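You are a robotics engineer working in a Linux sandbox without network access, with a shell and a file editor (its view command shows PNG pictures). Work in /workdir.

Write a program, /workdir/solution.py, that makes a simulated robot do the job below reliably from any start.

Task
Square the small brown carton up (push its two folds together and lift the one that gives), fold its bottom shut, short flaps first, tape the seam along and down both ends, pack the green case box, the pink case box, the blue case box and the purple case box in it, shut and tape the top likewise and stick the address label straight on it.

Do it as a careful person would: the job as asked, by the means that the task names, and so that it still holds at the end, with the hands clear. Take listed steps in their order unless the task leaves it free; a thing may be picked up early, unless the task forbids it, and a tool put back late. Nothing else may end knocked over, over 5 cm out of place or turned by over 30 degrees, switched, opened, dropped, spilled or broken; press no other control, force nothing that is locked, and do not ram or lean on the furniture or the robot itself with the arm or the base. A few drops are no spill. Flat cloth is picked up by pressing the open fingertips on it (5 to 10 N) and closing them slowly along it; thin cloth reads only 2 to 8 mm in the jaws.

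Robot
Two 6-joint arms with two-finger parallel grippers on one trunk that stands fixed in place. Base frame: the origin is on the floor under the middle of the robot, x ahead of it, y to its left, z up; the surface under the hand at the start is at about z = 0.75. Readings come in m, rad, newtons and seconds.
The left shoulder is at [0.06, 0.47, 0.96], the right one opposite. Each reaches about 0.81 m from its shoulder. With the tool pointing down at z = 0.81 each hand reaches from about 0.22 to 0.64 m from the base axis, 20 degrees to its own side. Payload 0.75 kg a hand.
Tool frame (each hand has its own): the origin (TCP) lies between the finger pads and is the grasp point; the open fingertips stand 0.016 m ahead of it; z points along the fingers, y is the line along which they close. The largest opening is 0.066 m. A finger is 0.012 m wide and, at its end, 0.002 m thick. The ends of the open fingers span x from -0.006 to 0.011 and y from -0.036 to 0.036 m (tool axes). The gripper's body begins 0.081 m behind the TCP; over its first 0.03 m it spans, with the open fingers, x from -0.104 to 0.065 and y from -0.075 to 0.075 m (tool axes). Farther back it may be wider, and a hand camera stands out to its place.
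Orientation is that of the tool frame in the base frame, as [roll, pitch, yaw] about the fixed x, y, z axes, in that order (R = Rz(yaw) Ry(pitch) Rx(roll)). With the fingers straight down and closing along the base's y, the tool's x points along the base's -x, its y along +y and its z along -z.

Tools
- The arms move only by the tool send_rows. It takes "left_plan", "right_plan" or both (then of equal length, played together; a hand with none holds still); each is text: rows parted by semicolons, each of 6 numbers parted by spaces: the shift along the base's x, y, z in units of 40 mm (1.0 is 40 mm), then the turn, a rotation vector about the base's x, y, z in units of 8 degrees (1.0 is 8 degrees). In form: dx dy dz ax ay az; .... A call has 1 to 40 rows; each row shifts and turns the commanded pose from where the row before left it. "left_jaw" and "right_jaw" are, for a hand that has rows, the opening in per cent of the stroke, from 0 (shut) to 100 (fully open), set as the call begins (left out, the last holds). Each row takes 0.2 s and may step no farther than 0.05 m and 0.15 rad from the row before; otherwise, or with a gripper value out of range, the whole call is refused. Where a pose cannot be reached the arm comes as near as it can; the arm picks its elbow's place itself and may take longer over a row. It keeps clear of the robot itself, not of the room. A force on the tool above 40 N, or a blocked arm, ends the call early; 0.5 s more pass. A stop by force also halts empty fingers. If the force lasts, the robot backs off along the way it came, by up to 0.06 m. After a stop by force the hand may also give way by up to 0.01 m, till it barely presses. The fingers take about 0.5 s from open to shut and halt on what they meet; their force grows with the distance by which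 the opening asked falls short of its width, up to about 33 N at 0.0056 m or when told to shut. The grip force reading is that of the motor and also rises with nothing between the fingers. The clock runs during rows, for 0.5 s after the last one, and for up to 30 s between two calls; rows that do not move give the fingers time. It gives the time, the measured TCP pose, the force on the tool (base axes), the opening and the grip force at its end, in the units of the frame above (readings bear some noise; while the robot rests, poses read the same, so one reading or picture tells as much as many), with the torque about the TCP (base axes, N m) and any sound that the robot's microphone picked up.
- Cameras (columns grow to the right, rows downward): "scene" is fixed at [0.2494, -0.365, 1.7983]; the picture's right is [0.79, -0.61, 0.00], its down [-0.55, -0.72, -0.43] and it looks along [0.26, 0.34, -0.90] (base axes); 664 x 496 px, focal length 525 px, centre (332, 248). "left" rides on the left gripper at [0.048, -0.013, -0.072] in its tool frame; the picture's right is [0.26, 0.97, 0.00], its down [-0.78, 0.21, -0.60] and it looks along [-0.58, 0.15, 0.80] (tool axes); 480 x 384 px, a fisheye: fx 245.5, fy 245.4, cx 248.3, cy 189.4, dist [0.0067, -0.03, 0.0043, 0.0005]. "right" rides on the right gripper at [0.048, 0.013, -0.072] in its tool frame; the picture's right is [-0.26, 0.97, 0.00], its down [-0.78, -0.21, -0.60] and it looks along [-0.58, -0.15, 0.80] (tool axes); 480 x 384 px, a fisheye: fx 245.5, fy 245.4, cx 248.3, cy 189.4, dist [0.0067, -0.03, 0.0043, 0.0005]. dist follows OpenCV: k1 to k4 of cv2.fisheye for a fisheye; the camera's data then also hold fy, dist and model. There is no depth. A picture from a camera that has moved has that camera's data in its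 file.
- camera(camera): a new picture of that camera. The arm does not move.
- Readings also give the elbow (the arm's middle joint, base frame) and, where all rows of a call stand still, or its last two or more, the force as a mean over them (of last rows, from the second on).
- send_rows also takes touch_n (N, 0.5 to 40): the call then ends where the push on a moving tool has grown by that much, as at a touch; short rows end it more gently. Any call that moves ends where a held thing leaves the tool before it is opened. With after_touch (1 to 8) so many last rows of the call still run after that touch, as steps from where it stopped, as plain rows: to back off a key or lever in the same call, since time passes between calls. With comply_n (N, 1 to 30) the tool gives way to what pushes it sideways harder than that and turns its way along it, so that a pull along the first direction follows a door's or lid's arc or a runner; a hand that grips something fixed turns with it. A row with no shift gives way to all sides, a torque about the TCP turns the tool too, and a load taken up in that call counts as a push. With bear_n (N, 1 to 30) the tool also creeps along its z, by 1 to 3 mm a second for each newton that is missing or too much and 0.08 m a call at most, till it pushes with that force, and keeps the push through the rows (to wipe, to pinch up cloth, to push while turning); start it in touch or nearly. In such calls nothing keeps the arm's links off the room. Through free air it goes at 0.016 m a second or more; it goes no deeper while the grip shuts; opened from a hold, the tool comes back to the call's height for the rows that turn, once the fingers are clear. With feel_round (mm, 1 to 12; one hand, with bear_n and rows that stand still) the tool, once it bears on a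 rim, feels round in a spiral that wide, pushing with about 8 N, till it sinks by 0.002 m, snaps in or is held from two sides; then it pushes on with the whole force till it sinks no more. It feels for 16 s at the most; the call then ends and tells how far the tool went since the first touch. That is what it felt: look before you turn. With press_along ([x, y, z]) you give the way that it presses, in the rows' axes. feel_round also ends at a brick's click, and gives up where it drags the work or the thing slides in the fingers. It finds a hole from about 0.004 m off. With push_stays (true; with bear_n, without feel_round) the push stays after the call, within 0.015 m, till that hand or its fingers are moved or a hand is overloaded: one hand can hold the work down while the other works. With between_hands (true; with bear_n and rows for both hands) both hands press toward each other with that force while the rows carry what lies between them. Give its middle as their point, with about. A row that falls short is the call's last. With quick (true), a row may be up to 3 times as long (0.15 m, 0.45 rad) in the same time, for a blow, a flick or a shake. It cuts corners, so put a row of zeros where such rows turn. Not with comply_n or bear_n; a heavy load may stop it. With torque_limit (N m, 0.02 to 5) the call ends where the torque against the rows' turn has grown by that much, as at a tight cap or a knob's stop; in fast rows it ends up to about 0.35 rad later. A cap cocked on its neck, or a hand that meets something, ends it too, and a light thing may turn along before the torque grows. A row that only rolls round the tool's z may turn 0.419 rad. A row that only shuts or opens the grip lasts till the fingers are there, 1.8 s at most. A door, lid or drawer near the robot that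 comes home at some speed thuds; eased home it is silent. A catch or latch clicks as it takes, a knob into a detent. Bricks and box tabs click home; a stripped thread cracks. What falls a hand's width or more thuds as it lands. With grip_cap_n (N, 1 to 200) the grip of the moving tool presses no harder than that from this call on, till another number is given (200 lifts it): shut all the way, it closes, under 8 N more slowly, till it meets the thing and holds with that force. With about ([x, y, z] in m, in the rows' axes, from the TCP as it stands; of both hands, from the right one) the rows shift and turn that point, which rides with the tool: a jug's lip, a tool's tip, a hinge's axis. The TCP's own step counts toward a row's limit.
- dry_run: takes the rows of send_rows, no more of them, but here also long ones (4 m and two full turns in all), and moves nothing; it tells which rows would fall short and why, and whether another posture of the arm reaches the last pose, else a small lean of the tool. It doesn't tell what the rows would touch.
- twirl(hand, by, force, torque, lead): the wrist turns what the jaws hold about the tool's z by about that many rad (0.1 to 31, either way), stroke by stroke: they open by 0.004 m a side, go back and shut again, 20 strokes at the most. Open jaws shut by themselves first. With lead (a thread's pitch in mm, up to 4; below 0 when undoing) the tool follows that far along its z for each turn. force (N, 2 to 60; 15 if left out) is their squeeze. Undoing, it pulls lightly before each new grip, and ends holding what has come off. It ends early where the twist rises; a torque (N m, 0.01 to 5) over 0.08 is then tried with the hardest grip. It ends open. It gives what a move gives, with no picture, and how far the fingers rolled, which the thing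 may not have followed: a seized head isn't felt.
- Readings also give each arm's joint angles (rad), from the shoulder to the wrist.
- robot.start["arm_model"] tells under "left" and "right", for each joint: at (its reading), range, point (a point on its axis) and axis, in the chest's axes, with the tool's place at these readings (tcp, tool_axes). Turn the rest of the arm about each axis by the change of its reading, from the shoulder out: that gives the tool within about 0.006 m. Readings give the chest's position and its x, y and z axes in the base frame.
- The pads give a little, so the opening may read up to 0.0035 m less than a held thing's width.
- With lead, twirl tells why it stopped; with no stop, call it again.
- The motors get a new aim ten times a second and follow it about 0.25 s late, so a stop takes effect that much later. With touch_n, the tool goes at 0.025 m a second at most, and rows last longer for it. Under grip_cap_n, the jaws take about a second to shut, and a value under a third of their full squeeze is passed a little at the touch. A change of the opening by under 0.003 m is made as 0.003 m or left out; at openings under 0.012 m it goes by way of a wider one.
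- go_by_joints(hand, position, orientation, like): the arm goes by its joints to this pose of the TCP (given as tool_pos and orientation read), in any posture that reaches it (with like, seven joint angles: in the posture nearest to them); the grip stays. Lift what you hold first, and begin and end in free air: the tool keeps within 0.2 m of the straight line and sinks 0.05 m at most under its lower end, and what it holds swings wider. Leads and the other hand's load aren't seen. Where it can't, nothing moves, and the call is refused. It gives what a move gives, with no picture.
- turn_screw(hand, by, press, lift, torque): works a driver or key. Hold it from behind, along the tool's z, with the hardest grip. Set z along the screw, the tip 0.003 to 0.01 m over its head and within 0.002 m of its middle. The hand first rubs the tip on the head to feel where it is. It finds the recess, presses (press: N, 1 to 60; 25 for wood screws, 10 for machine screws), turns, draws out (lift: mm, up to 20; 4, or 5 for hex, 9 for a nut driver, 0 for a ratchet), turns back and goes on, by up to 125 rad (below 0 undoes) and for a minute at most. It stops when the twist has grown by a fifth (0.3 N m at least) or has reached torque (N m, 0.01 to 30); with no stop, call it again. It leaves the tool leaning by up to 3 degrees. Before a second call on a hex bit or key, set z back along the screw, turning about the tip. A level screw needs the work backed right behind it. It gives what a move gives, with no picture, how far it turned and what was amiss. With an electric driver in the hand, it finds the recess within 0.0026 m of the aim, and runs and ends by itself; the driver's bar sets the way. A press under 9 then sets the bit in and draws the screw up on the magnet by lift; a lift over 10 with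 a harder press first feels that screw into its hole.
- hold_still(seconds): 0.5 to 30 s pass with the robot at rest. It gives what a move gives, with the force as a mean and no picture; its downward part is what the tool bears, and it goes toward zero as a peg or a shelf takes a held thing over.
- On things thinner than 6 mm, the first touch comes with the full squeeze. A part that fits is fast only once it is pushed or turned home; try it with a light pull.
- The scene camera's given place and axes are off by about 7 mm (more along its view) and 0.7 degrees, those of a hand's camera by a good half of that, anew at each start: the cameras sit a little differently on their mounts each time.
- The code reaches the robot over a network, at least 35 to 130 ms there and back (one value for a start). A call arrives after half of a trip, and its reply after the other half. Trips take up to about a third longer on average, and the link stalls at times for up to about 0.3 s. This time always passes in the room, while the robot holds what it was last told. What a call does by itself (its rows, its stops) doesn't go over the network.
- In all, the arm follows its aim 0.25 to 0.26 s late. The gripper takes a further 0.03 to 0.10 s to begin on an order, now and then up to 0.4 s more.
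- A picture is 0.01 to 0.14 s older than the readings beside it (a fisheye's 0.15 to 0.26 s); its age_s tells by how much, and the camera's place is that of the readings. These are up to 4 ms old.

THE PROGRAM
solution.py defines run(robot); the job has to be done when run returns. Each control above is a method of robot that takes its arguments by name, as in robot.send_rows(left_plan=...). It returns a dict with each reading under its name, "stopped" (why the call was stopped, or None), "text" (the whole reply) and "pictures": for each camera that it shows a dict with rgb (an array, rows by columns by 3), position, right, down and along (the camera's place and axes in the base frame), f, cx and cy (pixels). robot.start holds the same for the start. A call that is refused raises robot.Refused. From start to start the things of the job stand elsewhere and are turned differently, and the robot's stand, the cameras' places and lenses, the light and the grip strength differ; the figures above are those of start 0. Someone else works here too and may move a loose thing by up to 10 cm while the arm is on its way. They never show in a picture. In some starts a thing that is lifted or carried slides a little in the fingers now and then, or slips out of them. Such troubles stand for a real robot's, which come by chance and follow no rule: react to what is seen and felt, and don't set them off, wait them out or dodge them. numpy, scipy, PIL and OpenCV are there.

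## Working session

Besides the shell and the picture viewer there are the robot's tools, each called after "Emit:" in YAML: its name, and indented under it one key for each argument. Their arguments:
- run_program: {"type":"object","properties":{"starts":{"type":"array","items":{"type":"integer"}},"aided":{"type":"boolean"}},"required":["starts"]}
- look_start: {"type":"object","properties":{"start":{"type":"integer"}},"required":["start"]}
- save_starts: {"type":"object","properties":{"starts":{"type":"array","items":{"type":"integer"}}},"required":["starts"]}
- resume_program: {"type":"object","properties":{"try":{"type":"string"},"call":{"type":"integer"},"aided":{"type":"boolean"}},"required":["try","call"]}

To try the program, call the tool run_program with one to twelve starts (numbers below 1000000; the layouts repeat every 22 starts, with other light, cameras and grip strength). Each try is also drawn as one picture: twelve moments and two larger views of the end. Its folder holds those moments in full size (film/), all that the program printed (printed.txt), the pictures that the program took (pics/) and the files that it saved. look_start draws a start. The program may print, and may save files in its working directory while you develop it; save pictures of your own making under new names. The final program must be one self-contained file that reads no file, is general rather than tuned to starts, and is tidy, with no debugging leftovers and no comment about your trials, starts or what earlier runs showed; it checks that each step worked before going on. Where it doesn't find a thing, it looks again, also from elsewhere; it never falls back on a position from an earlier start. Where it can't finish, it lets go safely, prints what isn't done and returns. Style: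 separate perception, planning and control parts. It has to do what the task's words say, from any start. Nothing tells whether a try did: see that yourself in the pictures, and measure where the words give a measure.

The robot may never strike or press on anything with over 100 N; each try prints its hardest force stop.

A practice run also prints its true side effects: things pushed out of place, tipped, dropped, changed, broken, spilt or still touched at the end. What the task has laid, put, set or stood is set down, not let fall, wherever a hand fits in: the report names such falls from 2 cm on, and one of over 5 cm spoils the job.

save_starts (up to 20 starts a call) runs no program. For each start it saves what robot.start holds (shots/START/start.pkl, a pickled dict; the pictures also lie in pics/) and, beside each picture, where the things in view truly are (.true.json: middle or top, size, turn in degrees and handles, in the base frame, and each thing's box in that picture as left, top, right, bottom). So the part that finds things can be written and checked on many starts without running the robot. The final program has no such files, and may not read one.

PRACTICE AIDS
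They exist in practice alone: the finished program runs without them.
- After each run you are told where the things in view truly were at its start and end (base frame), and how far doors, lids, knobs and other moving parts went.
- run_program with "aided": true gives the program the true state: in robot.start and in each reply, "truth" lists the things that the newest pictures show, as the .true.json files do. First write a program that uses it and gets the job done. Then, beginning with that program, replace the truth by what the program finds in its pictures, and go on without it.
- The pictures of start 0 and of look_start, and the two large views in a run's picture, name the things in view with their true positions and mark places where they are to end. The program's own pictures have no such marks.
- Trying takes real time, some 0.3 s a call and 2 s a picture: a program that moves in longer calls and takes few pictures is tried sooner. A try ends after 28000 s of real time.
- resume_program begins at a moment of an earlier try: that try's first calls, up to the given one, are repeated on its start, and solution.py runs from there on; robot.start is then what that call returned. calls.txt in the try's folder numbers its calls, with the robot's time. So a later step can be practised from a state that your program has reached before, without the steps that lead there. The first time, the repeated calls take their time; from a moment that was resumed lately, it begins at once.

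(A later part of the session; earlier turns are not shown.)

View /workdir/view/a.png

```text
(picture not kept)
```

```bash
cd /workdir; cat final/g_boxes.py
```

```text
# ======================================================================================
# The steps: moving the boxes
# ======================================================================================

BOX_GRIP, BOX_WEIGHT = 12, 0.8
GAP_UNDER_BOX = 0.008
PACKING_TILT = 19
FLAT_THICKNESS = 0.008
HELD_DOUBT = (0.005, 0.001, 0.005, 2.5, 7, 2.5)
LEANS = (0, -15, 15, -30, 30, -45, 45, -55, 55)
CARRYING_LAZINESS = 0.6


def box_grip(lean, flip, skew=0):
    """The tool's pose in a box's frame: the jaws close on its long sides, a little above its middle."""
    return with_tip((0, 0, 0.002), rx(skew) @ ry(lean) @ frame(-Z, flip * Y))


def backed(pose, back, up=0.0):
    return shifted(pose, Z * up - pose[1][:, 2] * back)


def corners(shape):
    p = shape.panels
    return np.concatenate([p[:, 0] + a * p[:, 1] + b * p[:, 2] for a in (0, 0.25, 0.5, 0.75, 1) for b in (0, 0.5, 1)])


class Skill:
    """What the steps have in common."""

    def __init__(self, body, scout):
        self.body, self.scout, self.world, self.arms = body, scout, body.world, body.arms

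    @property
    def carton(self):
        return Carton(self.world['carton'])

    @property
    def doubt(self):
        """How far the standing carton's numbers may be off."""
        upper = self.carton.upper
        return carton_doubt(place=0.008, yaw=3, shear=4 if upper.max() < 45 else 1.5, upper=2 * (upper.min() < 85))

    def refine(self, doubt, *cameras):
        """With the hands near it: makes sure that the carton is still there, and takes up its place more closely."""
        before = self.carton
        if not self.scout.sees('carton', doubt, *cameras) or norm(self.carton.middle - before.middle) > 0.014:
            raise Trouble('the carton is not where it was')

    def confirm(self):
        """Makes sure, as far as the arms let it be seen from above, that the carton has not been moved."""
        trial = copy.deepcopy(self.world)
        trial.expect('carton', trial['carton'], carton_doubt(place=0.006, yaw=2))
        seen = trial.learn(self.body.view('scene'))['carton']
        if seen is False or norm(trial['carton'][:2] - self.carton.middle[:2]) > 0.009:
            raise Trouble('the carton is not where it was')

    def still_there(self, name, before, *cameras, leave=None):
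        """Tells whether a thing that a hand is about to take still lies as it did. If not, it is found anew;
        before that, `leave` names a hand and the pose to which it draws back."""
        seen = self.scout.sees(name, LYING_DOUBT, *cameras)
        now = self.world[name]
        if seen and norm(now[:2] - before[:2]) < 0.015 and abs(wrap(now[3] - before[3])) < 7:
            return True
        if leave:
            self.body.move(**dict([leave]))
        if not seen:
            self.scout.locate(name)
        return False

    def reach_in(self, hand, pose, back):
        """Lowers the open fingers about a thing. Where they land on something instead, the hand draws back."""
        self.body.move(0.03, **{hand: pose})
        if self.arms[hand].lag[2] > 0.008:
            self.body.move(**{hand: back})
            return False
        self.body.settle(hand, within=0.0025, tries=2)
        return True

    def holding(self, hand, pose):
        """The tool's pose at which the held thing has that pose."""
        return compose(pose, inverse(self.arms[hand].load.pose))

    def _lost(self, hand):
        """Tells whether the load has left the fingers; if so, it is to be looked for on the table."""
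        arm = self.arms[hand]
        if arm.load is None or arm.load.name == 'label' or arm.gap > 0.015:
            return False
        self.scout.lying.add(arm.load.name)
        self.world.fallen.add(arm.load.name)
        arm.load = None
        return True

    def _check_grip(self, hand):
        if self._lost(hand):
            raise Trouble(f'the {hand} hand has lost what it held')

    def check_load(self, hand, camera=None, doubt=HELD_DOUBT, backdrop=None):
        """Makes sure that the hand still holds its load. Tells whether a camera shows how that lies in the fingers."""
        self.body.move(**{hand: []}, rest=0.4)
        self._check_grip(hand)
        arm = self.arms[hand]
        load = arm.load
        view = self.scout.view = self.body.view(camera or hand)
        pose = fit_held(view, load.shape, compose(arm.pose, load.pose), inverse(load.pose)[0], doubt, backdrop)
        if pose is not None:
            load.pose = compose(inverse(arm.pose), pose)
        return pose is not None

    def back_off(self, hand):
        """Ends any push, lets go of what is no load, and draws the hand back by the clearest of a few ways."""
        body, arm = self.body, self.arms[hand]
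        body.move(**{hand: []}, rest=1.0)
        self._lost(hand)
        if np.abs(arm.joints - PARKED[hand]).max() < 0.2:
            return
        arm.goal, arm.trim = arm.joints, np.zeros(6)
        jaws = {hand: max(arm.opening, min(arm.gap + 0.014, WIDE))} if arm.load is None else {}
        body.move(0.03, **{hand: arm.goal}, jaws=jaws, rest=0.4)
        room, here = body.room(hand), arm.wanted
        ways = [nearest(hand, backed(here, back, up), arm.goal)
                for back, up in ((0.05, 0.01), (0.04, 0.03), (0.02, 0.05), (0, 0.06))]
        ways = [q for q in ways if q is not None and np.abs(q - arm.goal).max() < 0.8]
        if ways:
            body.move(0.03, **{hand: max(ways, key=lambda q: room.clearance(q) + room.clearance((q + arm.goal) / 2))})

    def drag(self, hand, name, spot, goal, force, opening):
        """Presses the fingertips on a spot of a thing's top and slides it to the goal (x, y, yaw). They grip the
        better, the steeper they stand."""
        now = self.world[name]
        middle, swing = np.r_[now[:2], 0], goal[2] - now[3]

        def make(bearing, pitch, roll, push=0):
            axes = pointing(rz(bearing) @ X, pitch, roll)
            path = [with_tip(middle + share * np.r_[goal[:2] - now[:2], 0] + rz(share * swing) @ (spot - middle),
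                             rz(share * swing) @ axes) for share in (0, 0.5, 1)]
            way = np.r_[unit(goal[:2] - now[:2]) * 0.3, -1]
            on = [(*shifted(pose, Z * (0.004 + 0.005 * cos(pitch))), push * (way if k else -Z))
                  for k, pose in enumerate(path)]
            return [shifted(path[0], Z * 0.04), shifted(path[0], Z * 0.015), *on, shifted(path[-1], Z * 0.04)]

        options = [((90 - pitch) / 15, bearing, pitch, roll) for bearing in range(-90, 91, 15)
                   for pitch in (88, 78, 68, 60, 53, 46) for roll in (0, 180)]
        arguments = self.body.approach(hand, make, options, opening, without=[name])
        poses = make(*arguments, force)
        self.body.move(**{hand: poses[1]})
        self.body.settle(hand)
        self.body.move(0.03, **{hand: poses[2]}, rest=0.4)
        self.body.move(0.04, 15, **{hand: poses[3:5]}, rest=0.4)
        here = self.arms[hand].pose
        self.body.move(0.04, **{hand: [(*here, -0.5 * force * Z), shifted(here, Z * 0.05)]})
        now[[0, 1, 3]] = goal
        return now


class Boxes(Skill):
    """Picks boxes up and sets them down."""

    def __init__(self, body, scout):
        super().__init__(body, scout)
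        self.packed, self.origins, self.awkward = set(), {}, set()
        self.slots, self.tidy = [(-1, -1), (-1, 1), (1, -1), (1, 1)], True

    def _to_box(self, colour, lean, flip, skew):
        grip = compose(rigid_pose(self.world[colour]), box_grip(lean, flip, skew))
        return [backed(grip, 0.03, 0.025), backed(grip, 0.005, 0.022), grip, shifted(grip, Z * 0.06)]

    @staticmethod
    def _to_place(held, numbers):
        down = compose(rigid_pose(numbers), inverse(held))
        return [shifted(down, Z * 0.06), shifted(down, Z * GAP_UNDER_BOX)]

    def _grips_to(self, hand, colour, places):
        """The grips by which the hand can take the box up and set it down at one of the places. Those cost
        least that need little turning of the joints in between, which keeps the box low and steady."""
        room, grips = self.body.room(hand, [colour, OTHER[hand]], WIDE), []
        for lean, flip in itertools.product(LEANS, (1, -1)):
            with contextlib.suppress(NoRoom):
                skews = [(abs(lean) / 90 + abs(skew) / 15, lean, flip, skew) for skew in (0, -9, 9)]
                grip, q, cost = choose(room, functools.partial(self._to_box, colour), skews, PARKED[hand], 0.002)
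                setting_down = functools.partial(self._to_place, inverse(box_grip(lean, flip)))
                cost += choose(room, setting_down, places, q, 0.005, laziness=CARRYING_LAZINESS)[2]
                grips.append((cost, *grip))
        return grips

    def pick(self, hand, colour, grips):
        """Takes the box up by one of those grips; tells whether it lay there and is held now."""
        body, arm = self.body, self.arms[hand]
        before = self.world[colour]
        grip = body.approach(hand, functools.partial(self._to_box, colour), grips, WIDE, 0.002, without=[colour])
        body.settle(hand, within=0.003, tries=1)
        if not self.still_there(colour, before, hand, 'scene'):
            return False
        poses = self._to_box(colour, *grip)
        body.move(**{hand: poses[1]})
        body.settle(hand)
        if not (self.still_there(colour, self.world[colour], hand, leave=(hand, poses[0]))
                and self.reach_in(hand, poses[2], poses[0])):
            return False
        body.move(jaws={hand: 0}, grip=BOX_GRIP, rest=1.2)
        if abs(arm.gap - before[6]) > 0.005:
            widths = [width for width in BOX[1:] if abs(arm.gap - width) <= 0.005]
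            body.move(jaws={hand: WIDE}, rest=0.6)
            body.move(**{hand: poses[3]})
            if widths:
                # From afar a box on its broad side and one on its narrow side can look alike; the jaws tell.
                box = resting_box(*self.world[colour][[0, 1, 3]], widths[0], before[4])
                self.world.expect(colour, box, 2 * LYING_DOUBT)
                return False
            self.world.forget(colour)
            self.world.fallen.add(colour)
            raise Trouble(f'the {colour} box was not gripped')
        held = compose(inverse(arm.pose), rigid_pose(self.world[colour]))
        arm.load = Load(colour, (held[0] * [1, 0, 1], box_grip(*grip[:2])[1].T),
                        Shape.block((0, 0, 0), box_size(before[6]), colour), box_balls(before[6]), BOX_WEIGHT)
        self.origins[colour] = self.world[colour]
        self.world.forget(colour)
        self.scout.lying.discard(colour)
        body.move(**{hand: poses[3]}, rest=0.6)
        self._check_grip(hand)
        return True

    def put(self, hand, places):
        """Sets the held box on the table at the best of the places, each a cost and the box's numbers."""
        body, arm = self.body, self.arms[hand]
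        make = functools.partial(self._to_place, arm.load.pose)
        room = body.room(hand, opening=WIDE, bare=True)
        (numbers,), q, _ = choose(room, make, places, arm.goal, 0.002, laziness=CARRYING_LAZINESS)
        body.travel(hand, q)
        above, near = make(numbers)
        body.move(**{hand: near})
        body.settle(hand, within=0.003, tries=1)
        body.move(0.03, **{hand: shifted(near, -Z * (GAP_UNDER_BOX + 0.002))})
        self._check_grip(hand)
        body.move(jaws={hand: WIDE}, rest=0.6)
        self.world.expect(arm.load.name, numbers, LYING_DOUBT)
        self.scout.lying.add(arm.load.name)
        arm.load = None
        body.move(**{hand: above})

    def _places(self, hand, colour):
        """Free places for a box: aside for the left hand, and between the hands for the right one.
        The flat carton serves as a place, too."""
        if hand == 'left':
            spots = [(4 * abs(x - 0.4) + 3 * y, x, y)
                     for x in (0.33, 0.40, 0.47, 0.54) for y in (0.44, 0.50, 0.56, 0.62)]
        else:
            spots = [(6 * abs(y - 0.02), x, y) for x in (0.34, 0.38, 0.42) for y in np.arange(-0.04, 0.13, 0.03)]
        others = [name for name in self.world.things if name not in (colour, 'carton')]
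        width = (self.world if colour in self.world else self.origins)[colour][6]
        shape, card, places = Shape.joined([self.world.shape(name) for name in others]), self.world.shape('carton'), []
        for (cost, x, y), swing in itertools.product(spots, (0, -15, 15) if hand == 'left' else range(-90, 90, 15)):
            box = resting_box(x, y, heading([x, y, 0] - shoulder('left')) + swing, width)
            points = corners(BUILD[colour](box))
            to_card = card.distance(points[points[:, 2] < TABLE + 0.001] + Z * FLAT_THICKNESS)
            on_card = to_card.max() < 0.006
            apart = all(norm(self.world[name][:2] - [x, y]) > 0.115 for name in others)
            if apart and shape.distance(points).min() > 0.018 and (on_card or to_card.min() > 0.018):
                box[2] += FLAT_THICKNESS * on_card
                places += [(cost + abs(swing) / 60, box + [0, 0, 0, half, 0, 0, 0]) for half in (0, 180)]
        return places

    def _draw_near(self, colour):
        """Slides a box that no hand can grip toward a shoulder and away from other things, as far as there is room."""
        now, tried = self.world[colour], []
        others = Shape.joined([self.world.shape(name) for name in self.world.things if name != colour])
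        points, axes = corners(self.world.shape(colour)), rigid_pose(now)[1]
        for hand, bearing in itertools.product(HANDS, range(-100, 101, 20)):
            away = (now[:3] - shoulder(hand)) * [1, 1, 0]
            way = -rz(bearing) @ unit(away)
            spot = now[:3] + Z * (now[2] - TABLE) + axes[:, 0] * 0.025 * (way @ axes[:, 0])
            for length in np.arange(0.02, 0.17, 0.02):
                gap, line = others.distance(points + way * length).min(), away + way * length
                if gap < min(0.012, others.distance(points).min()) or now[0] + way[0] * length < 0.35:
                    break
                reach = norm(line) - 0.1 * abs(cos(now[3] - heading(line))) ** 3
                cost = max(reach, 0.53) + 0.1 * length + 0.5 * norm(away) + max(0, 0.05 - gap)
                tried.append((cost, hand, spot, np.r_[(now[:3] + way * length)[:2], now[3]]))
        self.scout.park(*HANDS)
        for _, hand, spot, goal in sorted(tried, key=lambda t: t[0])[:30]:
            with contextlib.suppress(NoRoom):
                self.world.expect(colour, self.drag(hand, colour, spot, goal, 5, 0), 3 * LYING_DOUBT)
                self.scout.park(hand)
                return self.scout.locate(colour, 3 * LYING_DOUBT)
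        raise Trouble(f'the {colour} box cannot be reached')

    def in_way(self, depth=1.0):
        """The boxes on the table, less far ahead than `depth`, that don't lie ready at the left side yet."""
        boxes = {colour: self.world[colour] for colour in COLOURS if colour in self.world}
        astray = [colour for colour, box in boxes.items()
                  if box[0] < depth and (box[1] < 0.39 or box[4] or colour in self.awkward)]
        return sorted(astray, key=lambda colour: -boxes[colour][1])

    def clear_away(self, colours):
        """Brings one of those boxes a stage nearer to its place at the left side."""
        for hand, colour in itertools.product(HANDS, colours):
            places = self._places(hand, colour)
            grips = self._grips_to(hand, colour, places)
            if grips:
                self.scout.park(OTHER[hand])
                if self.pick(hand, colour, grips):
                    self.put(hand, places)
                    self.awkward.discard(colour)
                    self.scout.look('scene')
                return
        self._draw_near(colours[0])

    def set_down_held(self):
        for hand, arm in self.arms.items():
            if arm.load is not None and arm.load.name in COLOURS:
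                self.put(hand, self._places(hand, arm.load.name) + [(9, self.origins[arm.load.name])])

    def _into_slot(self, slot, width, held, half):
        """The way down into a corner of the carton. The box is tilted so that the hand stays between the flaps."""
        carton, poses = self.carton, []
        height = TABLE + 2 * CARD + box_size(width) @ [0, sin(PACKING_TILT), cos(PACKING_TILT)] / 2
        for along, near, up, tilt in ((0.04, 0.02, 0.20, 0.3), (0.058, 0.032, 0.125, 1), (0.058, 0.030, 0.075, 1),
                                      (0.058, 0.028, 0.04, 1), (0.058, 0.032, GAP_UNDER_BOX, 1)):
            middle = np.r_[carton.at(along * slot[0], near * slot[1], 0)[:2], height + up]
            axes = rz(carton.yaw + 90) @ rx(PACKING_TILT * tilt * slot[1]) @ rz(half)
            poses.append(compose((middle, axes), inverse(held)))
        return poses

    def pack(self, colour):
        """Sets a box into the next corner of the open carton."""
        body, arm, ways, slot = self.body, self.arms['left'], [(0, 0), (0, 180)], self.slots[0]
        width = self.world[colour][6]
        room = Room('left', hand_balls('left', width + 0.008), [self.carton.shape], self.world.wall)

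        def fitting(lean):
            make = functools.partial(self._into_slot, slot, width, inverse(box_grip(lean, 1)))
            try:
                return choose(room, make, ways, PARKED['left'], 0, 0.008)[2]
            except NoRoom:
                return np.inf

        costs = {lean: fitting(lean) + abs(lean) / 60 for lean in range(-30, 31, 6)}
        grips = [(cost, lean * flip, flip, 0) for lean, cost in costs.items() if cost < np.inf for flip in (1, -1)]
        if not grips:
            raise NoRoom('the left hand finds no way into the carton')
        try:
            if not self.pick('left', colour, grips):
                return
        except NoRoom:
            return self.awkward.add(colour)
        self.scout.locate('carton', STANDING_DOUBT * carton_doubt(place=1, yaw=1))
        room = body.room('left', COLOURS, width + 0.002)
        lowering = functools.partial(self._into_slot, slot, width, arm.load.pose)
        (half,), q, _ = choose(room, lowering, ways, arm.goal, -0.003, 0.008)
        body.travel('left', q)
        self.check_load('left')
        self.confirm()
        poses = self._into_slot(slot, width, arm.load.pose, half)
        try:
            self._lower_inside(poses)
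            self._check_grip('left')
            body.move(jaws={'left': width + 0.010}, rest=0.8)
            arm.load = None
            self.packed.add(colour)
            self.slots.remove(slot)
        finally:
            body.move(0.05, left=[pose for pose in poses[::-1] if pose[0][2] > arm.pose[0][2]] or poses[0])

    def _lower_inside(self, poses):
        """Where a fallen box may lie in the way, the hand feels its way down and stops on it."""
        body, arm = self.body, self.arms['left']
        body.move(left=poses[:2])
        body.settle('left')
        floor = shifted(poses[-1], -Z * (GAP_UNDER_BOX + 0.001))
        if self.tidy:
            body.move(0.04, left=poses[2:])
            body.settle('left', within=0.003, tries=1)
            body.move(0.02, left=floor)
        else:
            body.move(0.04, left=poses[2])
            for share in np.linspace(0.1, 1, 10):
                if arm.lag[2] < 0.006:
                    body.move(0.02, left=between(poses[2], floor, share))

    def look_inside(self):
        """A box that has slipped from the fingers into the open carton counts as packed, in the nearest corner."""
        carton, lost = self.carton, self.world.fallen & set(COLOURS) - self.packed
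        if not lost or carton.roll or carton.lower.min() < 45:
            return
        for bearing in (90, 150):
            self.scout.look_from('left', *carton.middle[:2], 0.34, bearing, 80, 0, TABLE + BOX[2])
            for colour in lost - self.packed:
                spot = box_inside(self.scout.view, carton, colour)
                if spot is not None:
                    self.world.forget(colour)
                    self.scout.lying.discard(colour)
                    self.packed.add(colour)
                    self.slots.remove(max(self.slots, key=lambda slot: spot @ slot))
                    self.tidy = False
        self.scout.park('left')
```

```bash
cd /workdir; cat final/k_label.py; cut -c1-170 runs/136_start108/log.txt | tail -14; for s in 88 92 93 96 109; do grep held runs/136_start$s/log.txt | head -4; done
```

```text
# ======================================================================================
# The steps: the address label
# ======================================================================================

PINCH = np.array([PINCH_DEPTH - LABEL[0] / 2, 0, 0])
PINCH_PITCH = 22
LABEL_ASIDE = 0.042
LAYING_HEIGHTS = (0.11, 0.055, 0.012)
MOST_SKEW = 8
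HANGING_DOUBT = (0.003, 0.003, 0.001, 3, 1, 5)
STUCK_DOUBT = (0.008, 0.006, 0.0005, 0.3, 0.3, 5)
LABEL_BALLS = np.array([[x, y, -0.5 * (x + 0.05), 0.02] for x in (-0.03, 0, 0.03) for y in (-0.02, 0.02)])


def label_grip(roll, skew):
    """The tool's pose in the label's frame: one finger over and one under the end that overhangs the feeder."""
    return with_tip(PINCH, pointing(rz(skew) @ X, PINCH_PITCH, roll))


def label_hold(roll, skew):
    """The tool's pose at which a label that was pinched so hangs straight ahead, with neither side lower."""
    return with_tip(PINCH, ry(PINCH_PITCH) @ pointing(rz(skew) @ X, 0, roll))


def label_shift(skew):
    """How far toward the carton's left end the label is laid, so that the hand that holds it clears that end."""
    return np.interp(abs(skew), (15, 35), (0, 0.045))


class Labelling(Skill):
    """Peels the label off its feeder with the left hand and sticks it on the carton."""

    def __init__(self, body, scout):
        super().__init__(body, scout)
        self.laid, self.skew, self.along = False, None, 0.0

    def _to_label(self, *grip):
        place, axes = label_pose(self.world['feeder'])
        pinch = compose((place, axes), label_grip(*grip))
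        return [backed(pinch, 0.07), backed(pinch, 0.03), pinch,
                *[shifted(pinch, axes @ [-back, 0, up]) for back, up in ((0.01, 0.012), (0.05, 0.04), (0.10, 0.085))]]

    def _pinches(self):
        """The ways to pinch the label from which it can be laid, each with its cost."""
        room, found = self.body.room('left', ['carton', 'feeder', 'right'], 0), []

        def laying(roll, skew):
            return [compose(self._label_at(up, label_shift(skew)), label_hold(roll, skew)) for up in LAYING_HEIGHTS]

        for roll, skew in itertools.product((90, -90), range(-40, 31, 5)):
            with contextlib.suppress(NoRoom):
                q = choose(room, self._to_label, [(0, roll, skew)], PARKED['left'])[1]
                cost = choose(room, laying, [(0, roll, skew)], q, laziness=0.15)[2]
                found.append((abs(skew) / 10 + 3 * cost, roll, skew))
        return found

    def take(self):
        body, arm = self.body, self.arms['left']
        self.scout.examine(self.doubt)
        grip = body.approach('left', self._to_label, self._pinches(), 0.03, without=['feeder'])
        before = self.world['feeder']
        seen = self.scout.sees('feeder', LYING_DOUBT / 2, 'left', 'scene')
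        if not seen or norm((self.world['feeder'] - before)[:2]) > 0.015:
            return self.scout.locate('feeder')
        poses = self._to_label(*grip)
        body.move(left=poses[1])
        body.settle('left')
        body.move(0.03, left=poses[2])
        body.settle('left')
        body.move(jaws={'left': 0}, grip=200, rest=0.8)
        arm.load = Load('label', inverse(label_hold(*grip)), hanging_label(), LABEL_BALLS, 0)
        self.along = label_shift(grip[1])
        for pose in poses[3:]:
            body.move(0.03, left=pose)
        self._hover()
        if label_on_feeder(body.view('scene'), self.world['feeder']):
            arm.load = None
            raise Trouble('the label was not peeled off')

    def put_back(self):
        """Lets go of the label over its feeder."""
        poses = [self.holding('left', shifted(label_pose(self.world['feeder']), Z * height)) for height in (0.09, 0.02)]
        self.body.approach('left', lambda: poses, [(0,)], without=['feeder'])
        self.body.move(0.03, left=poses[1])
        self.arms['left'].load = None
        self.body.move(jaws={'left': 0.014}, left=backed(poses[1], 0.05))

    def _label_at(self, height, along):
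        """The label with its pinched end so high over its place. While the drooping far end rests
        on the carton, the pinched end comes down along an arc about it."""
        carton, free = self.carton, LABEL[0] - PINCH_DEPTH
        ahead = free - math.sqrt(free ** 2 - min(height, 0.055) ** 2)
        return carton.at(along - ahead, LABEL_ASIDE, TOP + height), rz(carton.yaw - 90)

    def _laying(self, height, back=0.0):
        return self.holding('left', self._label_at(height, self.along + back))

    def _hover(self):
        poses = [self._laying(height) for height in LAYING_HEIGHTS]
        self.body.approach('left', lambda: poses, [(0,)], without=['carton'])

    def _line_up(self):
        """Takes up how the label hangs in the fingers, until a further look changes little."""
        load = self.arms['left'].load
        for _ in range(4):
            before = load.pose[1]
            self.body.move(left=self._laying(0.08))
            any(self.check_load('left', camera, HANGING_DOUBT, self.carton.shape) for camera in ('scene', 'right'))
            if abs(heading(before.T @ load.pose[1][:, 0])) < 1:
                return

    def _dab(self, along, height, yaw, pitch, force=0.0):
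        """The two open right fingertips side by side over the label."""
        carton = self.carton
        axes = pointing(rz(yaw) @ carton.along, pitch)
        return (*with_tip(carton.at(self.along + along, LABEL_ASIDE, TOP + height), axes), -Z * force)

    def stick(self):
        body = self.body
        spots = (-0.042, -0.014, 0.014, 0.042)

        def dabbing(*lean):
            return [self._dab(-0.13, 0.06, *lean), *[self._dab(along, 0.01, *lean) for along in spots]]

        self._hover()
        options = [(abs(yaw) / 20 + abs(pitch - 62) / 10, yaw, pitch) for yaw in (0, 15, 30) for pitch in (55, 62, 70)]
        lean = body.approach('right', dabbing, options, 0.048, without=['carton', 'left'])
        self.confirm()
        self._line_up()
        body.move(0.03, left=self._laying(0.075))
        body.settle('left')
        body.move(0.02, left=[self._laying(height) for height in (0.055, 0.04, 0.025, 0.012)])
        body.settle('left', tries=1)

        def press(along):
            body.move(0.04, right=[self._dab(along, 0.016, *lean), self._dab(along, 0.003, *lean, 8)], rest=0.6)

        body.move(right=self._dab(spots[0], 0.025, *lean))
        body.settle('right', tries=2)
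        press(spots[0])
        away = [self._laying(0.012, 0.03), self._laying(0.03, 0.07)]
        self.arms['left'].load, self.laid = None, True
        body.move(jaws={'left': 0.014}, rest=0.6)
        body.move(0.02, left=away)
        self.scout.park('left')
        for before, along in zip(spots, spots[1:]):
            body.move(0.04, right=self._dab(before, 0.016, *lean))
            press(along)
        body.move(0.04, right=self._dab(spots[-1], 0.05, *lean))
        self.scout.park('right')

    def inspect(self):
        """Finds the label on the carton, from above or else with a hand's camera, and measures how straight it lies."""
        self.scout.locate('carton', self.doubt)
        place, axes = self.carton.at(self.along, LABEL_ASIDE, TOP), rz(self.carton.yaw - 90)
        for hand in (None, *HANDS):
            if hand is None or self.scout.look_from(hand, *place[:2], 0.28, 150 * SIDE[hand], 70, 0, place[2]):
                view = self.scout.view
                pose = fit_held(view, LABEL_SHAPE, (place, axes), np.zeros(3), STUCK_DOUBT, self.carton.shape)
                if pose is not None:
                    self.skew = heading(axes.T @ pose[1][:, 0])
                    return
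        self.laid = not label_on_feeder(self.body.view('scene'), self.world['feeder'])
        raise Trouble('the label is not on the carton')

   tape right 2 0.084
   tape right top None
    est [ 431 -156  804] yaw 53.2 roll 0 sh 2.4 up [90 92 90 89]
== top_inspect #843 t1546
    est [ 431 -156  804] yaw 53.2 roll 0 sh 2.4 up [90 92 90 89]
== peel #872 t1584
   held label ('scene',) True [ 1. -0.  0.] [ 0.6  0.2 -1.6]
   held label ('scene',) True [ 0. -0.  0.] [ 0.1  0.1 -0.4]
    est [ 431 -156  804] yaw 53.2 roll 0 sh 2.4 up [90 92 90 89]
== label #903 t1636
    est [ 431 -156  804] yaw 53.2 roll 0 sh 2.2 up [90 92 90 89]
== label_inspect #905 t1636
The job is done.
END #905 t1636 skew -3.7
  #649 STOP stopped in row 4 (right hand): the held thing left the tool; the commanded pose is now the
  #651 STOP stopped in row 5 (right hand): the held thing left the tool; the commanded pose is now the
   held label ('scene',) True [ 3. -1.  0.] [0.5 0.5 0.1]
  #410 STOP stopped in row 5 (right hand): the held thing left the tool; the commanded pose is now the
   held label ('scene',) True [ 2. -0.  0.] [-0.1  0.6  0.5]
  #625 STOP stopped in row 7 (right hand): the held thing left the tool; the commanded pose is now the
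  #627 STOP stopped in row 5 (right hand): the held thing left the tool; the commanded pose is now the
   held label ('scene',) True [-1. -1. -0.] [0.2 0.1 0.4]
   held label ('scene',) True [-1. -3. -0.] [ 0.  -0.1  0.6]
   held label ('scene',) True [-2. -1. -0.] [ 0.3  0.2 -0.2]
```

```bash
cd /workdir; cat final/h_erecting.py; cut -c1-150 runs/136_start98/log.txt | grep -v heard | head -64
```

```text
# ======================================================================================
# The steps: squaring the carton up, standing it on end, sliding it and turning it over
# ======================================================================================

FOLDING_STATION = (0.408, -0.11, -4.0)
PACKING_STATION = (0.405, 0.05, 0.0)
TAPING_STATION = (0.435, -0.16, 55.0)
CORNER_JAWS = 0.040
# While the carton is squared up: angles of its end walls, and how far each hand leans at them.
STOP_LEANS = ((45, 55, 65, 74, 80), (24, 30, 36, 44, 50))
LIFTER_LEANS = ((38, 45, 55, 65, 74, 80, 88), (5, 0, -8, -18, -25, -30, -32))
FINGER_FLANK = np.array([-0.00916, 0, 0.005])
FLAT_DOUBT = carton_doubt(place=0.004, yaw=1.5)
TUBE_DOUBT = carton_doubt(place=0.012, yaw=4, shear=6, upper=2, lower=2)
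STANDING_DOUBT = carton_doubt(place=0.012, yaw=4, shear=3, upper=2, lower=2)


class Erecting(Skill):
    """Brings the carton into shape and into place."""

    def room_for(self, cartons):
        """How near the other things come to the carton in any of those states."""
        others = Shape.joined([self.world.shape(name) for name in self.scout.lying - {'carton'}])
        return min(others.distance(corners(carton.shape)).min() for carton in cartons)

    @staticmethod
    def opened(flat, angle, shift=0.0):
        """The lying carton with its end walls at that angle to the table, the wall under it shifted along."""
        slide = flat.along * (HALF_WIDTH * (-sin(flat.shear) - cos(angle)) + shift)
        return flat.but(place=(flat.middle + slide)[:2], shear=angle - 90)

    def _shift(self, flat):
        """How far the carton is slid along as it opens, for the right hand to reach over it."""
        return min(0.0, -0.14 - self.opened(flat, 90).middle[1])

    def _squaring_cost(self, flat):
        states = [flat] + [self.opened(flat, angle, self._shift(flat)) for angle in (60, 90, 135)]
        right_tip = flat.middle - flat.along * 0.23
        gun = self.world.shape('gun').distance(right_tip[None] + Z * 0.02)[0]
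        return (max(0, 1 - self.room_for(states) / 0.025) * 4 + max(0, 1 - gun / 0.05) * 4 + abs(flat.yaw) / 12
                + abs(flat.middle[0] - 0.42) / 0.04 + max(0, abs(flat.middle[1] + 0.19) - 0.04) / 0.04)

    def better_place(self):
        """The flat carton where both hands reach it and it has room to open, unless it lies about as well now."""
        flat = self.carton
        goals = [flat.but(place=(x, y), yaw=0) for x in (0.385, 0.40, 0.42) for y in np.arange(-0.28, -0.05, 0.03)]
        goal = min(goals, key=lambda g: self._squaring_cost(g) + 3 * norm(g.middle - flat.middle))
        better = self._squaring_cost(flat) > self._squaring_cost(goal) + 0.8
        return goal if better and norm(goal.middle - flat.middle) > 0.01 else None

    def place_flat(self):
        self.scout.park('left')
        self.scout.locate('carton', FLAT_DOUBT)
        flat, goal = self.carton, self.better_place()
        if goal:
            spot = np.r_[(flat.middle - flat.along * 0.02)[:2], TABLE + 2 * CARD]
            dragged = self.drag('right', 'carton', spot, np.r_[goal.middle[:2], 0], 9, 0.05)
            self.world.expect('carton', dragged, FLAT_DOUBT)
            self.scout.park('right')
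            self.scout.locate('carton', FLAT_DOUBT * 4)

    def square(self):
        """The left fingers stop the fold that lies on the table while the right ones push the other fold toward
        it and lift it. The walls are then bent well past upright, so that they spring back to square."""
        body, flat = self.body, self.carton
        shift, along = self._shift(flat), flat.along
        first = 2 if flat.is_flat else 90 + flat.shear
        felt = dict.fromkeys(HANDS, 0.0)
        # Tilted so, the left wrist neither comes straight nor has to reach too far.
        tilt = np.interp(flat.yaw, (-18, -12, 0, 20), (0.3, 0.18, 0.18, -0.16))

        def foot(offset):
            return np.r_[self.opened(self.carton, 90).middle[:2], TABLE] + along * offset

        def stop(angle, moved=0.0, height=0.0):
            lean = np.interp(angle, *STOP_LEANS)
            axes = frame(-flat.up * tilt - along * sin(lean) - Z * cos(lean), -flat.up)
            return with_tip(foot(HALF_LENGTH + 0.006 + moved + felt['left']) + Z * height, axes)

        def lifter(angle, moved=0.0, height=0.0, lean=None):
            lean = np.interp(angle, *LIFTER_LEANS) if lean is None else lean
            fold = foot(moved + felt['right'] - HALF_LENGTH - 2 * HALF_WIDTH * cos(angle))
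            axes = frame(along * sin(lean) - Z * cos(lean) - flat.up * np.interp(angle, (25, 90), (0, 0.25)), flat.up)
            return fold + Z * (0.005 + 2 * HALF_WIDTH * sin(angle) + height) - axes @ FINGER_FLANK, axes

        def both(angle, force, stop_press=10.0, press=0.0, share=0.0, height=0.0):
            """At that angle of the end walls: the squeeze, how hard each hand presses down, the share of the shift."""
            angle = max(angle, first)
            left = (*stop(angle, shift * share, 0.003 * (share > 0)), -along * force - Z * stop_press)
            return left, (*lifter(angle, shift * share, height), along * force - Z * press)

        def go(*steps, speed=0.05):
            body.move(speed, 25, left=[left for left, _ in steps], right=[right for _, right in steps])

        def outside(height):
            return {'left': stop(first, 0.008, height), 'right': lifter(first, -0.008, height)}

        for hand in HANDS:
            body.approach(hand, lambda: [outside(0.05)[hand], outside(0.015)[hand]], [(0,)], 0)
        self.refine(FLAT_DOUBT, 'left', 'right', 'scene')
        body.move(**outside(0.012))
        body.settle(*HANDS)
        body.move(0.02, **{hand: (*pose, -2 * Z) for hand, pose in outside(0).items()})
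        if flat.is_flat:
            go(both(2, 7, 2, 2), speed=0.02)
            felt = {hand: arm.lag @ along for hand, arm in self.arms.items()}
            go(both(2, 12, 10, 1), both(5, 16), both(9, 18), both(14, 20), both(20, 20), both(27, 14), speed=0.035)
            go(both(38, 9, 4))
            if self.arms['right'].lag @ along > 0.005:
                self.scout.rule_out_mishap(self.opened(self.carton, 38))
        else:
            go(both(first, 3, 4), both(27, 6, 4), both(38, 6, 4), speed=0.035)
        go(both(45, 7, 0, 0, 0.45), both(55, 6, 0, 0, 1), both(65, 5, 0, 2, 1), both(74, 4, 0, 4, 1),
           both(80, 3, 0, 6, 1, -0.002), both(88, 3, 0, 10, 1, -0.004))
        away = stop(90, shift + 0.03, 0.015)
        body.move(left=[away, shifted(away, along * 0.09 + Z * 0.05)])
        over = [(*lifter(angle, shift, -0.004), along * 3 - Z * 10) for angle in (97, 105, 113, 120, 128, 137)]
        body.move(0.04, right=over, rest=7)
        back = ((130, 0, -30), (118, 0, -30), (105, 0, -28), (95, 0.002, -20), (84, 0.01, -10))
        body.move(0.025, right=[lifter(angle, shift, height, lean) for angle, height, lean in back])
        body.move(right=shifted(self.arms['right'].wanted, -along * 0.04 + Z * 0.05))
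        self.scout.verify(self.opened(self.carton, 90, shift), TUBE_DOUBT)

    def stand_up(self):
        """Pinches the topmost bottom flap, lifts the carton by it and swings it upright about its far lower edge."""
        body, tube, arm = self.body, self.carton, self.arms['right']
        goal = self.station(tube.but(roll=0, shear=0), FOLDING_STATION)
        foot = goal.at(0, HALF_WIDTH + 0.002, -LONG_RIM - FLAP)
        to_pinch = np.array([0.174, 0, 0.105 + LONG_RIM + FLAP])

        def make(yaw, flip, last_bend):
            def hand(place, carton_yaw, roll, bend):
                return place, rz(carton_yaw) @ ry(roll + bend) @ rx(yaw) @ frame(-Z, flip * X)

            start = self.carton.at(0, -0.087, 0.105)
            hanging = foot + rz(goal.yaw) @ ry(-38) @ to_pinch + Z * 0.012
            poses = []
            for share in np.linspace(0, 1, 5):
                place = start + (hanging - start) * [share, share, min(1, 1.2 * share)]
                poses.append(hand(place, tube.yaw + (goal.yaw - tube.yaw) * share, 52 * share - 90, 12 * (1 - share)))
            for share in np.linspace(0, 1, 5):
                place = foot + rz(goal.yaw) @ ry(38 * share - 38) @ (to_pinch - X * 0.05 * sin(last_bend * share))
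                poses.append(hand(place - Z * 0.002, goal.yaw, 38 * share - 38, -last_bend * share))
            return [backed(poses[0], 0.075), *poses, backed(poses[-1], 0.065)]

        options = [(abs(yaw - 25) / 40 + bend / 15, yaw, flip, bend)
                   for yaw in (15, 25, 35, 45) for flip in (1, -1) for bend in (0, 8, 16)]
        arguments = body.approach('right', make, options, 0.046, without=['carton'])
        self.refine(TUBE_DOUBT / 3, 'right', 'scene')
        poses = make(*arguments)
        body.move(right=poses[:2])
        body.settle('right')
        body.move(jaws={'right': 0}, grip=10, rest=1.4)
        body.move(0.06, 17, right=poses[2:-1], rest=0.4)
        body.move(jaws={'right': 0.05}, rest=0.6)
        body.move(right=poses[-1], grip=200)
        self.scout.verify(goal, STANDING_DOUBT)

    def station(self, carton, wish):
        """The carton at that station (x, y, yaw), or as near to it as other things allow."""
        tried = [carton.but(place=(wish[0] + dx, wish[1] + dy), yaw=wish[2])
                 for dx in (0, -0.015) for dy in (0, -0.02, -0.04, 0.02, 0.04)]
        return min(tried, key=lambda c: max(0, 0.03 - self.room_for([c])) * 4 + norm(c.middle[:2] - wish[:2]))

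    def stands_at(self, wish):
        now, goal = self.carton, self.station(self.carton, wish)
        return norm(goal.middle - now.middle) < 0.014 and abs(goal.yaw - now.yaw) < 5

    def slide(self, wish):
        """Takes the standing carton between both hands and slides it to the station."""
        self.scout.examine(self.doubt)
        if not self.stands_at(wish):
            self._slide(self.station(self.carton, wish))
            self.scout.examine(self.doubt)

    def _carry(self, goal, stages, holds, options, opening):
        """Both hands take the carton through the stages: each a share of the way to the goal, a lift, a gap between
        fingers and card, and a squeeze. `holds(hand, carton, gap, *option)` gives a hand's pose and way of pushing."""
        body, chosen = self.body, {}

        def states(start):
            turned = np.r_[np.ones(5), np.zeros(9)] * (goal.numbers - start.numbers)
            return [Carton(start.numbers + turned * share).but(lift=lift) for share, lift, _, _ in stages]

        def way(hand, cartons, *option):
            held = [holds(hand, carton, gap, *option) for carton, (_, _, gap, _) in zip(cartons, stages)]
            return [(*pose, push * force) for (pose, push), (*_, force) in zip(held, stages)]

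        cartons = states(self.carton)
        for hand in HANDS:
            make = functools.partial(way, hand, cartons)
            fit = clear_options(hand, make, options(hand), [carton.shape for carton in cartons], opening, 0.002, 0.02)
            chosen[hand] = body.approach(hand, make, fit, opening, without=['carton', OTHER[hand]])
        self.confirm()
        body.settle(*HANDS)
        ways = {hand: way(hand, states(self.carton), *chosen[hand]) for hand in HANDS}
        body.move(0.03, **{hand: poses[1] for hand, poses in ways.items()}, rest=0.4)
        body.move(0.04, 18, **{hand: poses[2:-2] for hand, poses in ways.items()})
        body.move(0.02, **{hand: poses[-2:] for hand, poses in ways.items()})
        goal = goal.but(upper=90).turned_over() if goal.roll else goal
        self.world.expect('carton', goal.numbers, self.world.doubt('carton'))
        self.scout.park(*HANDS)

    @staticmethod
    def _clasp(hand, carton, gap, roll, pitch):
        """Both open fingertips on an end wall. They grip card only if they stand nearly square on it."""
        out = carton.along * SIDE[hand]
        axes = rz(carton.yaw) @ ry(carton.roll) @ pointing(-Y * SIDE[hand], pitch * cos(carton.roll), roll)
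        to_open_end = 0.022 * (1 if carton.upper.sum() < carton.lower.sum() else -1)
        return with_tip(carton.at(SIDE[hand] * (HALF_LENGTH + CARD + gap), 0, to_open_end), axes), -out

    @staticmethod
    def _corner(hand, carton, gap, bearing, follow, pitch, roll):
        """The half-open jaws astride an upright corner: the left far one or the right near one."""
        normals = SIDE[hand] * np.array([carton.along, -carton.near])
        corner = carton.at(0, 0, 0.025 * (carton.lower.min() > 45)) + np.array([END, HALF_WIDTH + CARD]) @ normals
        axes = pointing(rz(bearing + follow * carton.yaw) @ Y * -SIDE[hand], pitch, roll)
        for normal in normals:
            outer = np.sign(axes[:, 1] @ normal) * CORNER_JAWS / 2
            corner = corner + normal * (gap - min(axes @ [x, outer, 0] @ normal for x in (-0.006, 0.011)))
        return with_tip(corner, axes), level(carton.middle - corner)

    def _slide(self, goal):
        """A carton that is turned far is beyond a clasp and is taken by its corners, if flaps keep it square."""
        now = self.carton
        stages = [(0, 0, 0.018, 0), *[(share, 0, 0, 7) for share in (0, 0.25, 0.5, 0.75, 1, 1)], (1, 0, 0.018, 0)]
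        loose = max(now.upper.max(), now.lower.max()) < 45
        clasps = [(0, roll, 7) for roll in (0, 30, -30)]
        if loose or max(abs(now.yaw), abs(goal.yaw)) < 20:
            try:
                return self._carry(goal, stages, self._clasp, lambda hand: clasps, WIDE)
            except NoRoom:
                if loose:
                    raise

        def options(hand):
            for option in itertools.product(range(-50, 11, 10), (1, 0.7), (25, 35, 45, 55), (0, 20, 40, 60)):
                across = [self._corner(hand, carton, 0, *option)[0][1][:, 1] @ carton.out[:2].T
                          for carton in (now, goal)]
                skew = max(abs(heading(v * np.sign(v[0])) - 45) for v in across)
                if skew < 24:
                    yield (skew / 20 + abs(option[3]) / 80 + (option[2] > 45) / 2, *option)

        self._carry(goal, stages, self._corner, options, CORNER_JAWS)

    def turn_over(self):
        """Clasps the end walls between both hands' open fingertips, lifts the carton and rolls it half round."""
        self.scout.examine(self.doubt)
        now = self.carton
        goal = self.station(now, PACKING_STATION).but(roll=-180 if now.roll < 0 else 180)
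        shares = np.linspace(0, 1, 13)
        high = TABLE + math.hypot(LONG_RIM + FLAP, HALF_WIDTH + CARD) + 0.015
        lifts = [high - now.but(roll=now.roll + share * (goal.roll - now.roll)).middle[2] for share in shares]
        stages = [(0, 0, 0.02, 0), (0, 0, 0, 9), *[(share, lift, 0, 9) for share, lift in zip(shares, lifts)],
                  (1, 0.008, 0, 9), (1, -0.002, 0, 9), (1, -0.002, 0.02, 0)]
        options = [(abs(pitch) / 10, roll, pitch) for roll in range(-180, 180, 30) for pitch in (0, 6)]
        self._carry(goal, stages, self._clasp, lambda hand: options, WIDE)
        self.scout.verify(self.carton, self.doubt)

   #8 look left car! gun! fee! gre! pin!
   #38 look scene blu!
    est [ 477 -133  756] yaw -7.7 roll -90 sh -88.0 up [0 0 0 0]
== survey #39 t61
    est [ 476 -133  756] yaw -7.6 roll -90 sh -88.0 up [0 0 0 0]
== clear_pink #54 t85
    est [ 476 -133  756] yaw -7.5 roll -90 sh -88.0 up [0 0 0 0]
== clear_green #70 t111
    est [ 475 -132  756] yaw -7.5 roll -90 sh -88.0 up [0 0 0 0]
== clear_blue #87 t139
    est [ 433 -156  756] yaw -5.7 roll -90 sh -88.0 up [0 0 0 0]
== flat #100 t164
    est [ 427 -159  756] yaw -4.9 roll -90 sh -88.0 up [0 0 0 0]
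== flat2 #109 t181
    est [ 428 -159  756] yaw -5.1 roll -90 sh -88.0 up [0 0 0 0]
== clear_purple #127 t210
    est [ 428 -159  756] yaw -5.1 roll -90 sh -88.0 up [0 0 0 0]
== clear_purple2 #146 t247
   recognised 2 1 [  0.43  -0.14   0.    -6.17 -90.   -87.76   0.     0.     0.     0.  ]
   at #160 rule_out_mishap:1555 < square:2083
   #160  |L tip 438 28 758 e(-5 -16 8) F(-2 2 -1) g0.4 |R tip 413 -320 852 e(3 12 4) F(-1 -1 -7) g0.0
    est [ 426 -157  756] yaw -5.0 roll -90 sh -88.0 up [0 0 0 0]
Trouble at "square": the carton has not come out as it should
== square #161 t269
    est [ 431 -137  757] yaw -6.1 roll -90 sh -87.9 up [0 0 0 0]
== recover #180 t311
    est [ 424 -156  757] yaw -0.7 roll -90 sh -87.9 up [0 0 0 0]
== flat3 #190 t329
   recognised 2 1 [  0.42  -0.14   0.    -2.01 -90.   -87.81   0.     0.     0.     0.  ]
   at #203 rule_out_mishap:1555 < square:2083
   #203  |L tip 417 35 758 e(-8 -13 8) F(4 -6 -2) g0.0 |R tip 419 -324 850 e(-2 10 2) F(0 0 -7) g0.0
    est [ 423 -155  757] yaw -0.5 roll -90 sh -87.9 up [0 0 0 0]
Trouble at "square": the carton has not come out as it should
== square2 #204 t350
    est [ 423 -139  757] yaw -0.7 roll -90 sh -87.9 up [0 0 0 0]
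== recover2 #223 t392
   recognised 1 1 [  0.43  -0.15   0.    -1.6  -90.   -87.93   0.     0.     0.     0.  ]
   at #245 rule_out_mishap:1555 < verify:1561 < square:2095
   #245 
    est [ 422 -140  838] yaw -0.7 roll -90 sh 0.0 up [0 0 0 0]
Trouble at "square": the carton has not come out as it should
== square3 #246 t453
   recognised 1 1 [  0.43  -0.15   0.    -1.59 -90.   -87.95   0.     0.     0.     0.  ]
   recognised 2 3 [  0.43  -0.15   0.    -1.72 -90.   -87.92   0.     0.     0.     0.  ]
    est [ 431 -146  757] yaw -1.6 roll -90 sh -87.9 up [0 0 0 0]
== recover3 #259 t479
   recognised 1 1 [  0.43  -0.13   0.    -3.09 -90.   -87.95   0.     0.     0.     0.  ]
   at #281 rule_out_mishap:1555 < verify:1561 < square:2095
   #281 
    est [ 430 -139  838] yaw -1.4 roll -90 sh 0.0 up [0 0 0 0]
Trouble at "square": the carton has not come out as it should
== square4 #282 t540
   recognised 2 1 [  0.43  -0.13   0.    -3.1  -90.   -87.85   0.     0.     0.     0.  ]
   recognised 2 3 [  0.43  -0.13   0.    -3.2  -90.   -87.9    0.     0.     0.     0.  ]
    est [ 433 -135  757] yaw -3.1 roll -90 sh -87.9 up [0 0 0 0]
== recover4 #295 t565
    est [ 424 -156  757] yaw -0.3 roll -90 sh -87.9 up [0 0 0 0]
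== flat4 #305 t584
    est [ 423 -148  840] yaw -0.3 roll -90 sh 2.5 up [ 0  0 -1 -1]
== square5 #327 t642
    est [ 405 -108  886] yaw -4.5 roll 0 sh -0.2 up [-1  0 -1 -2]
== stand #342 t678
    est [ 404 -109  886] yaw -3.9 roll 0 sh -0.8 up [84  1 82 -2]
== bottom_short #370 t742
```

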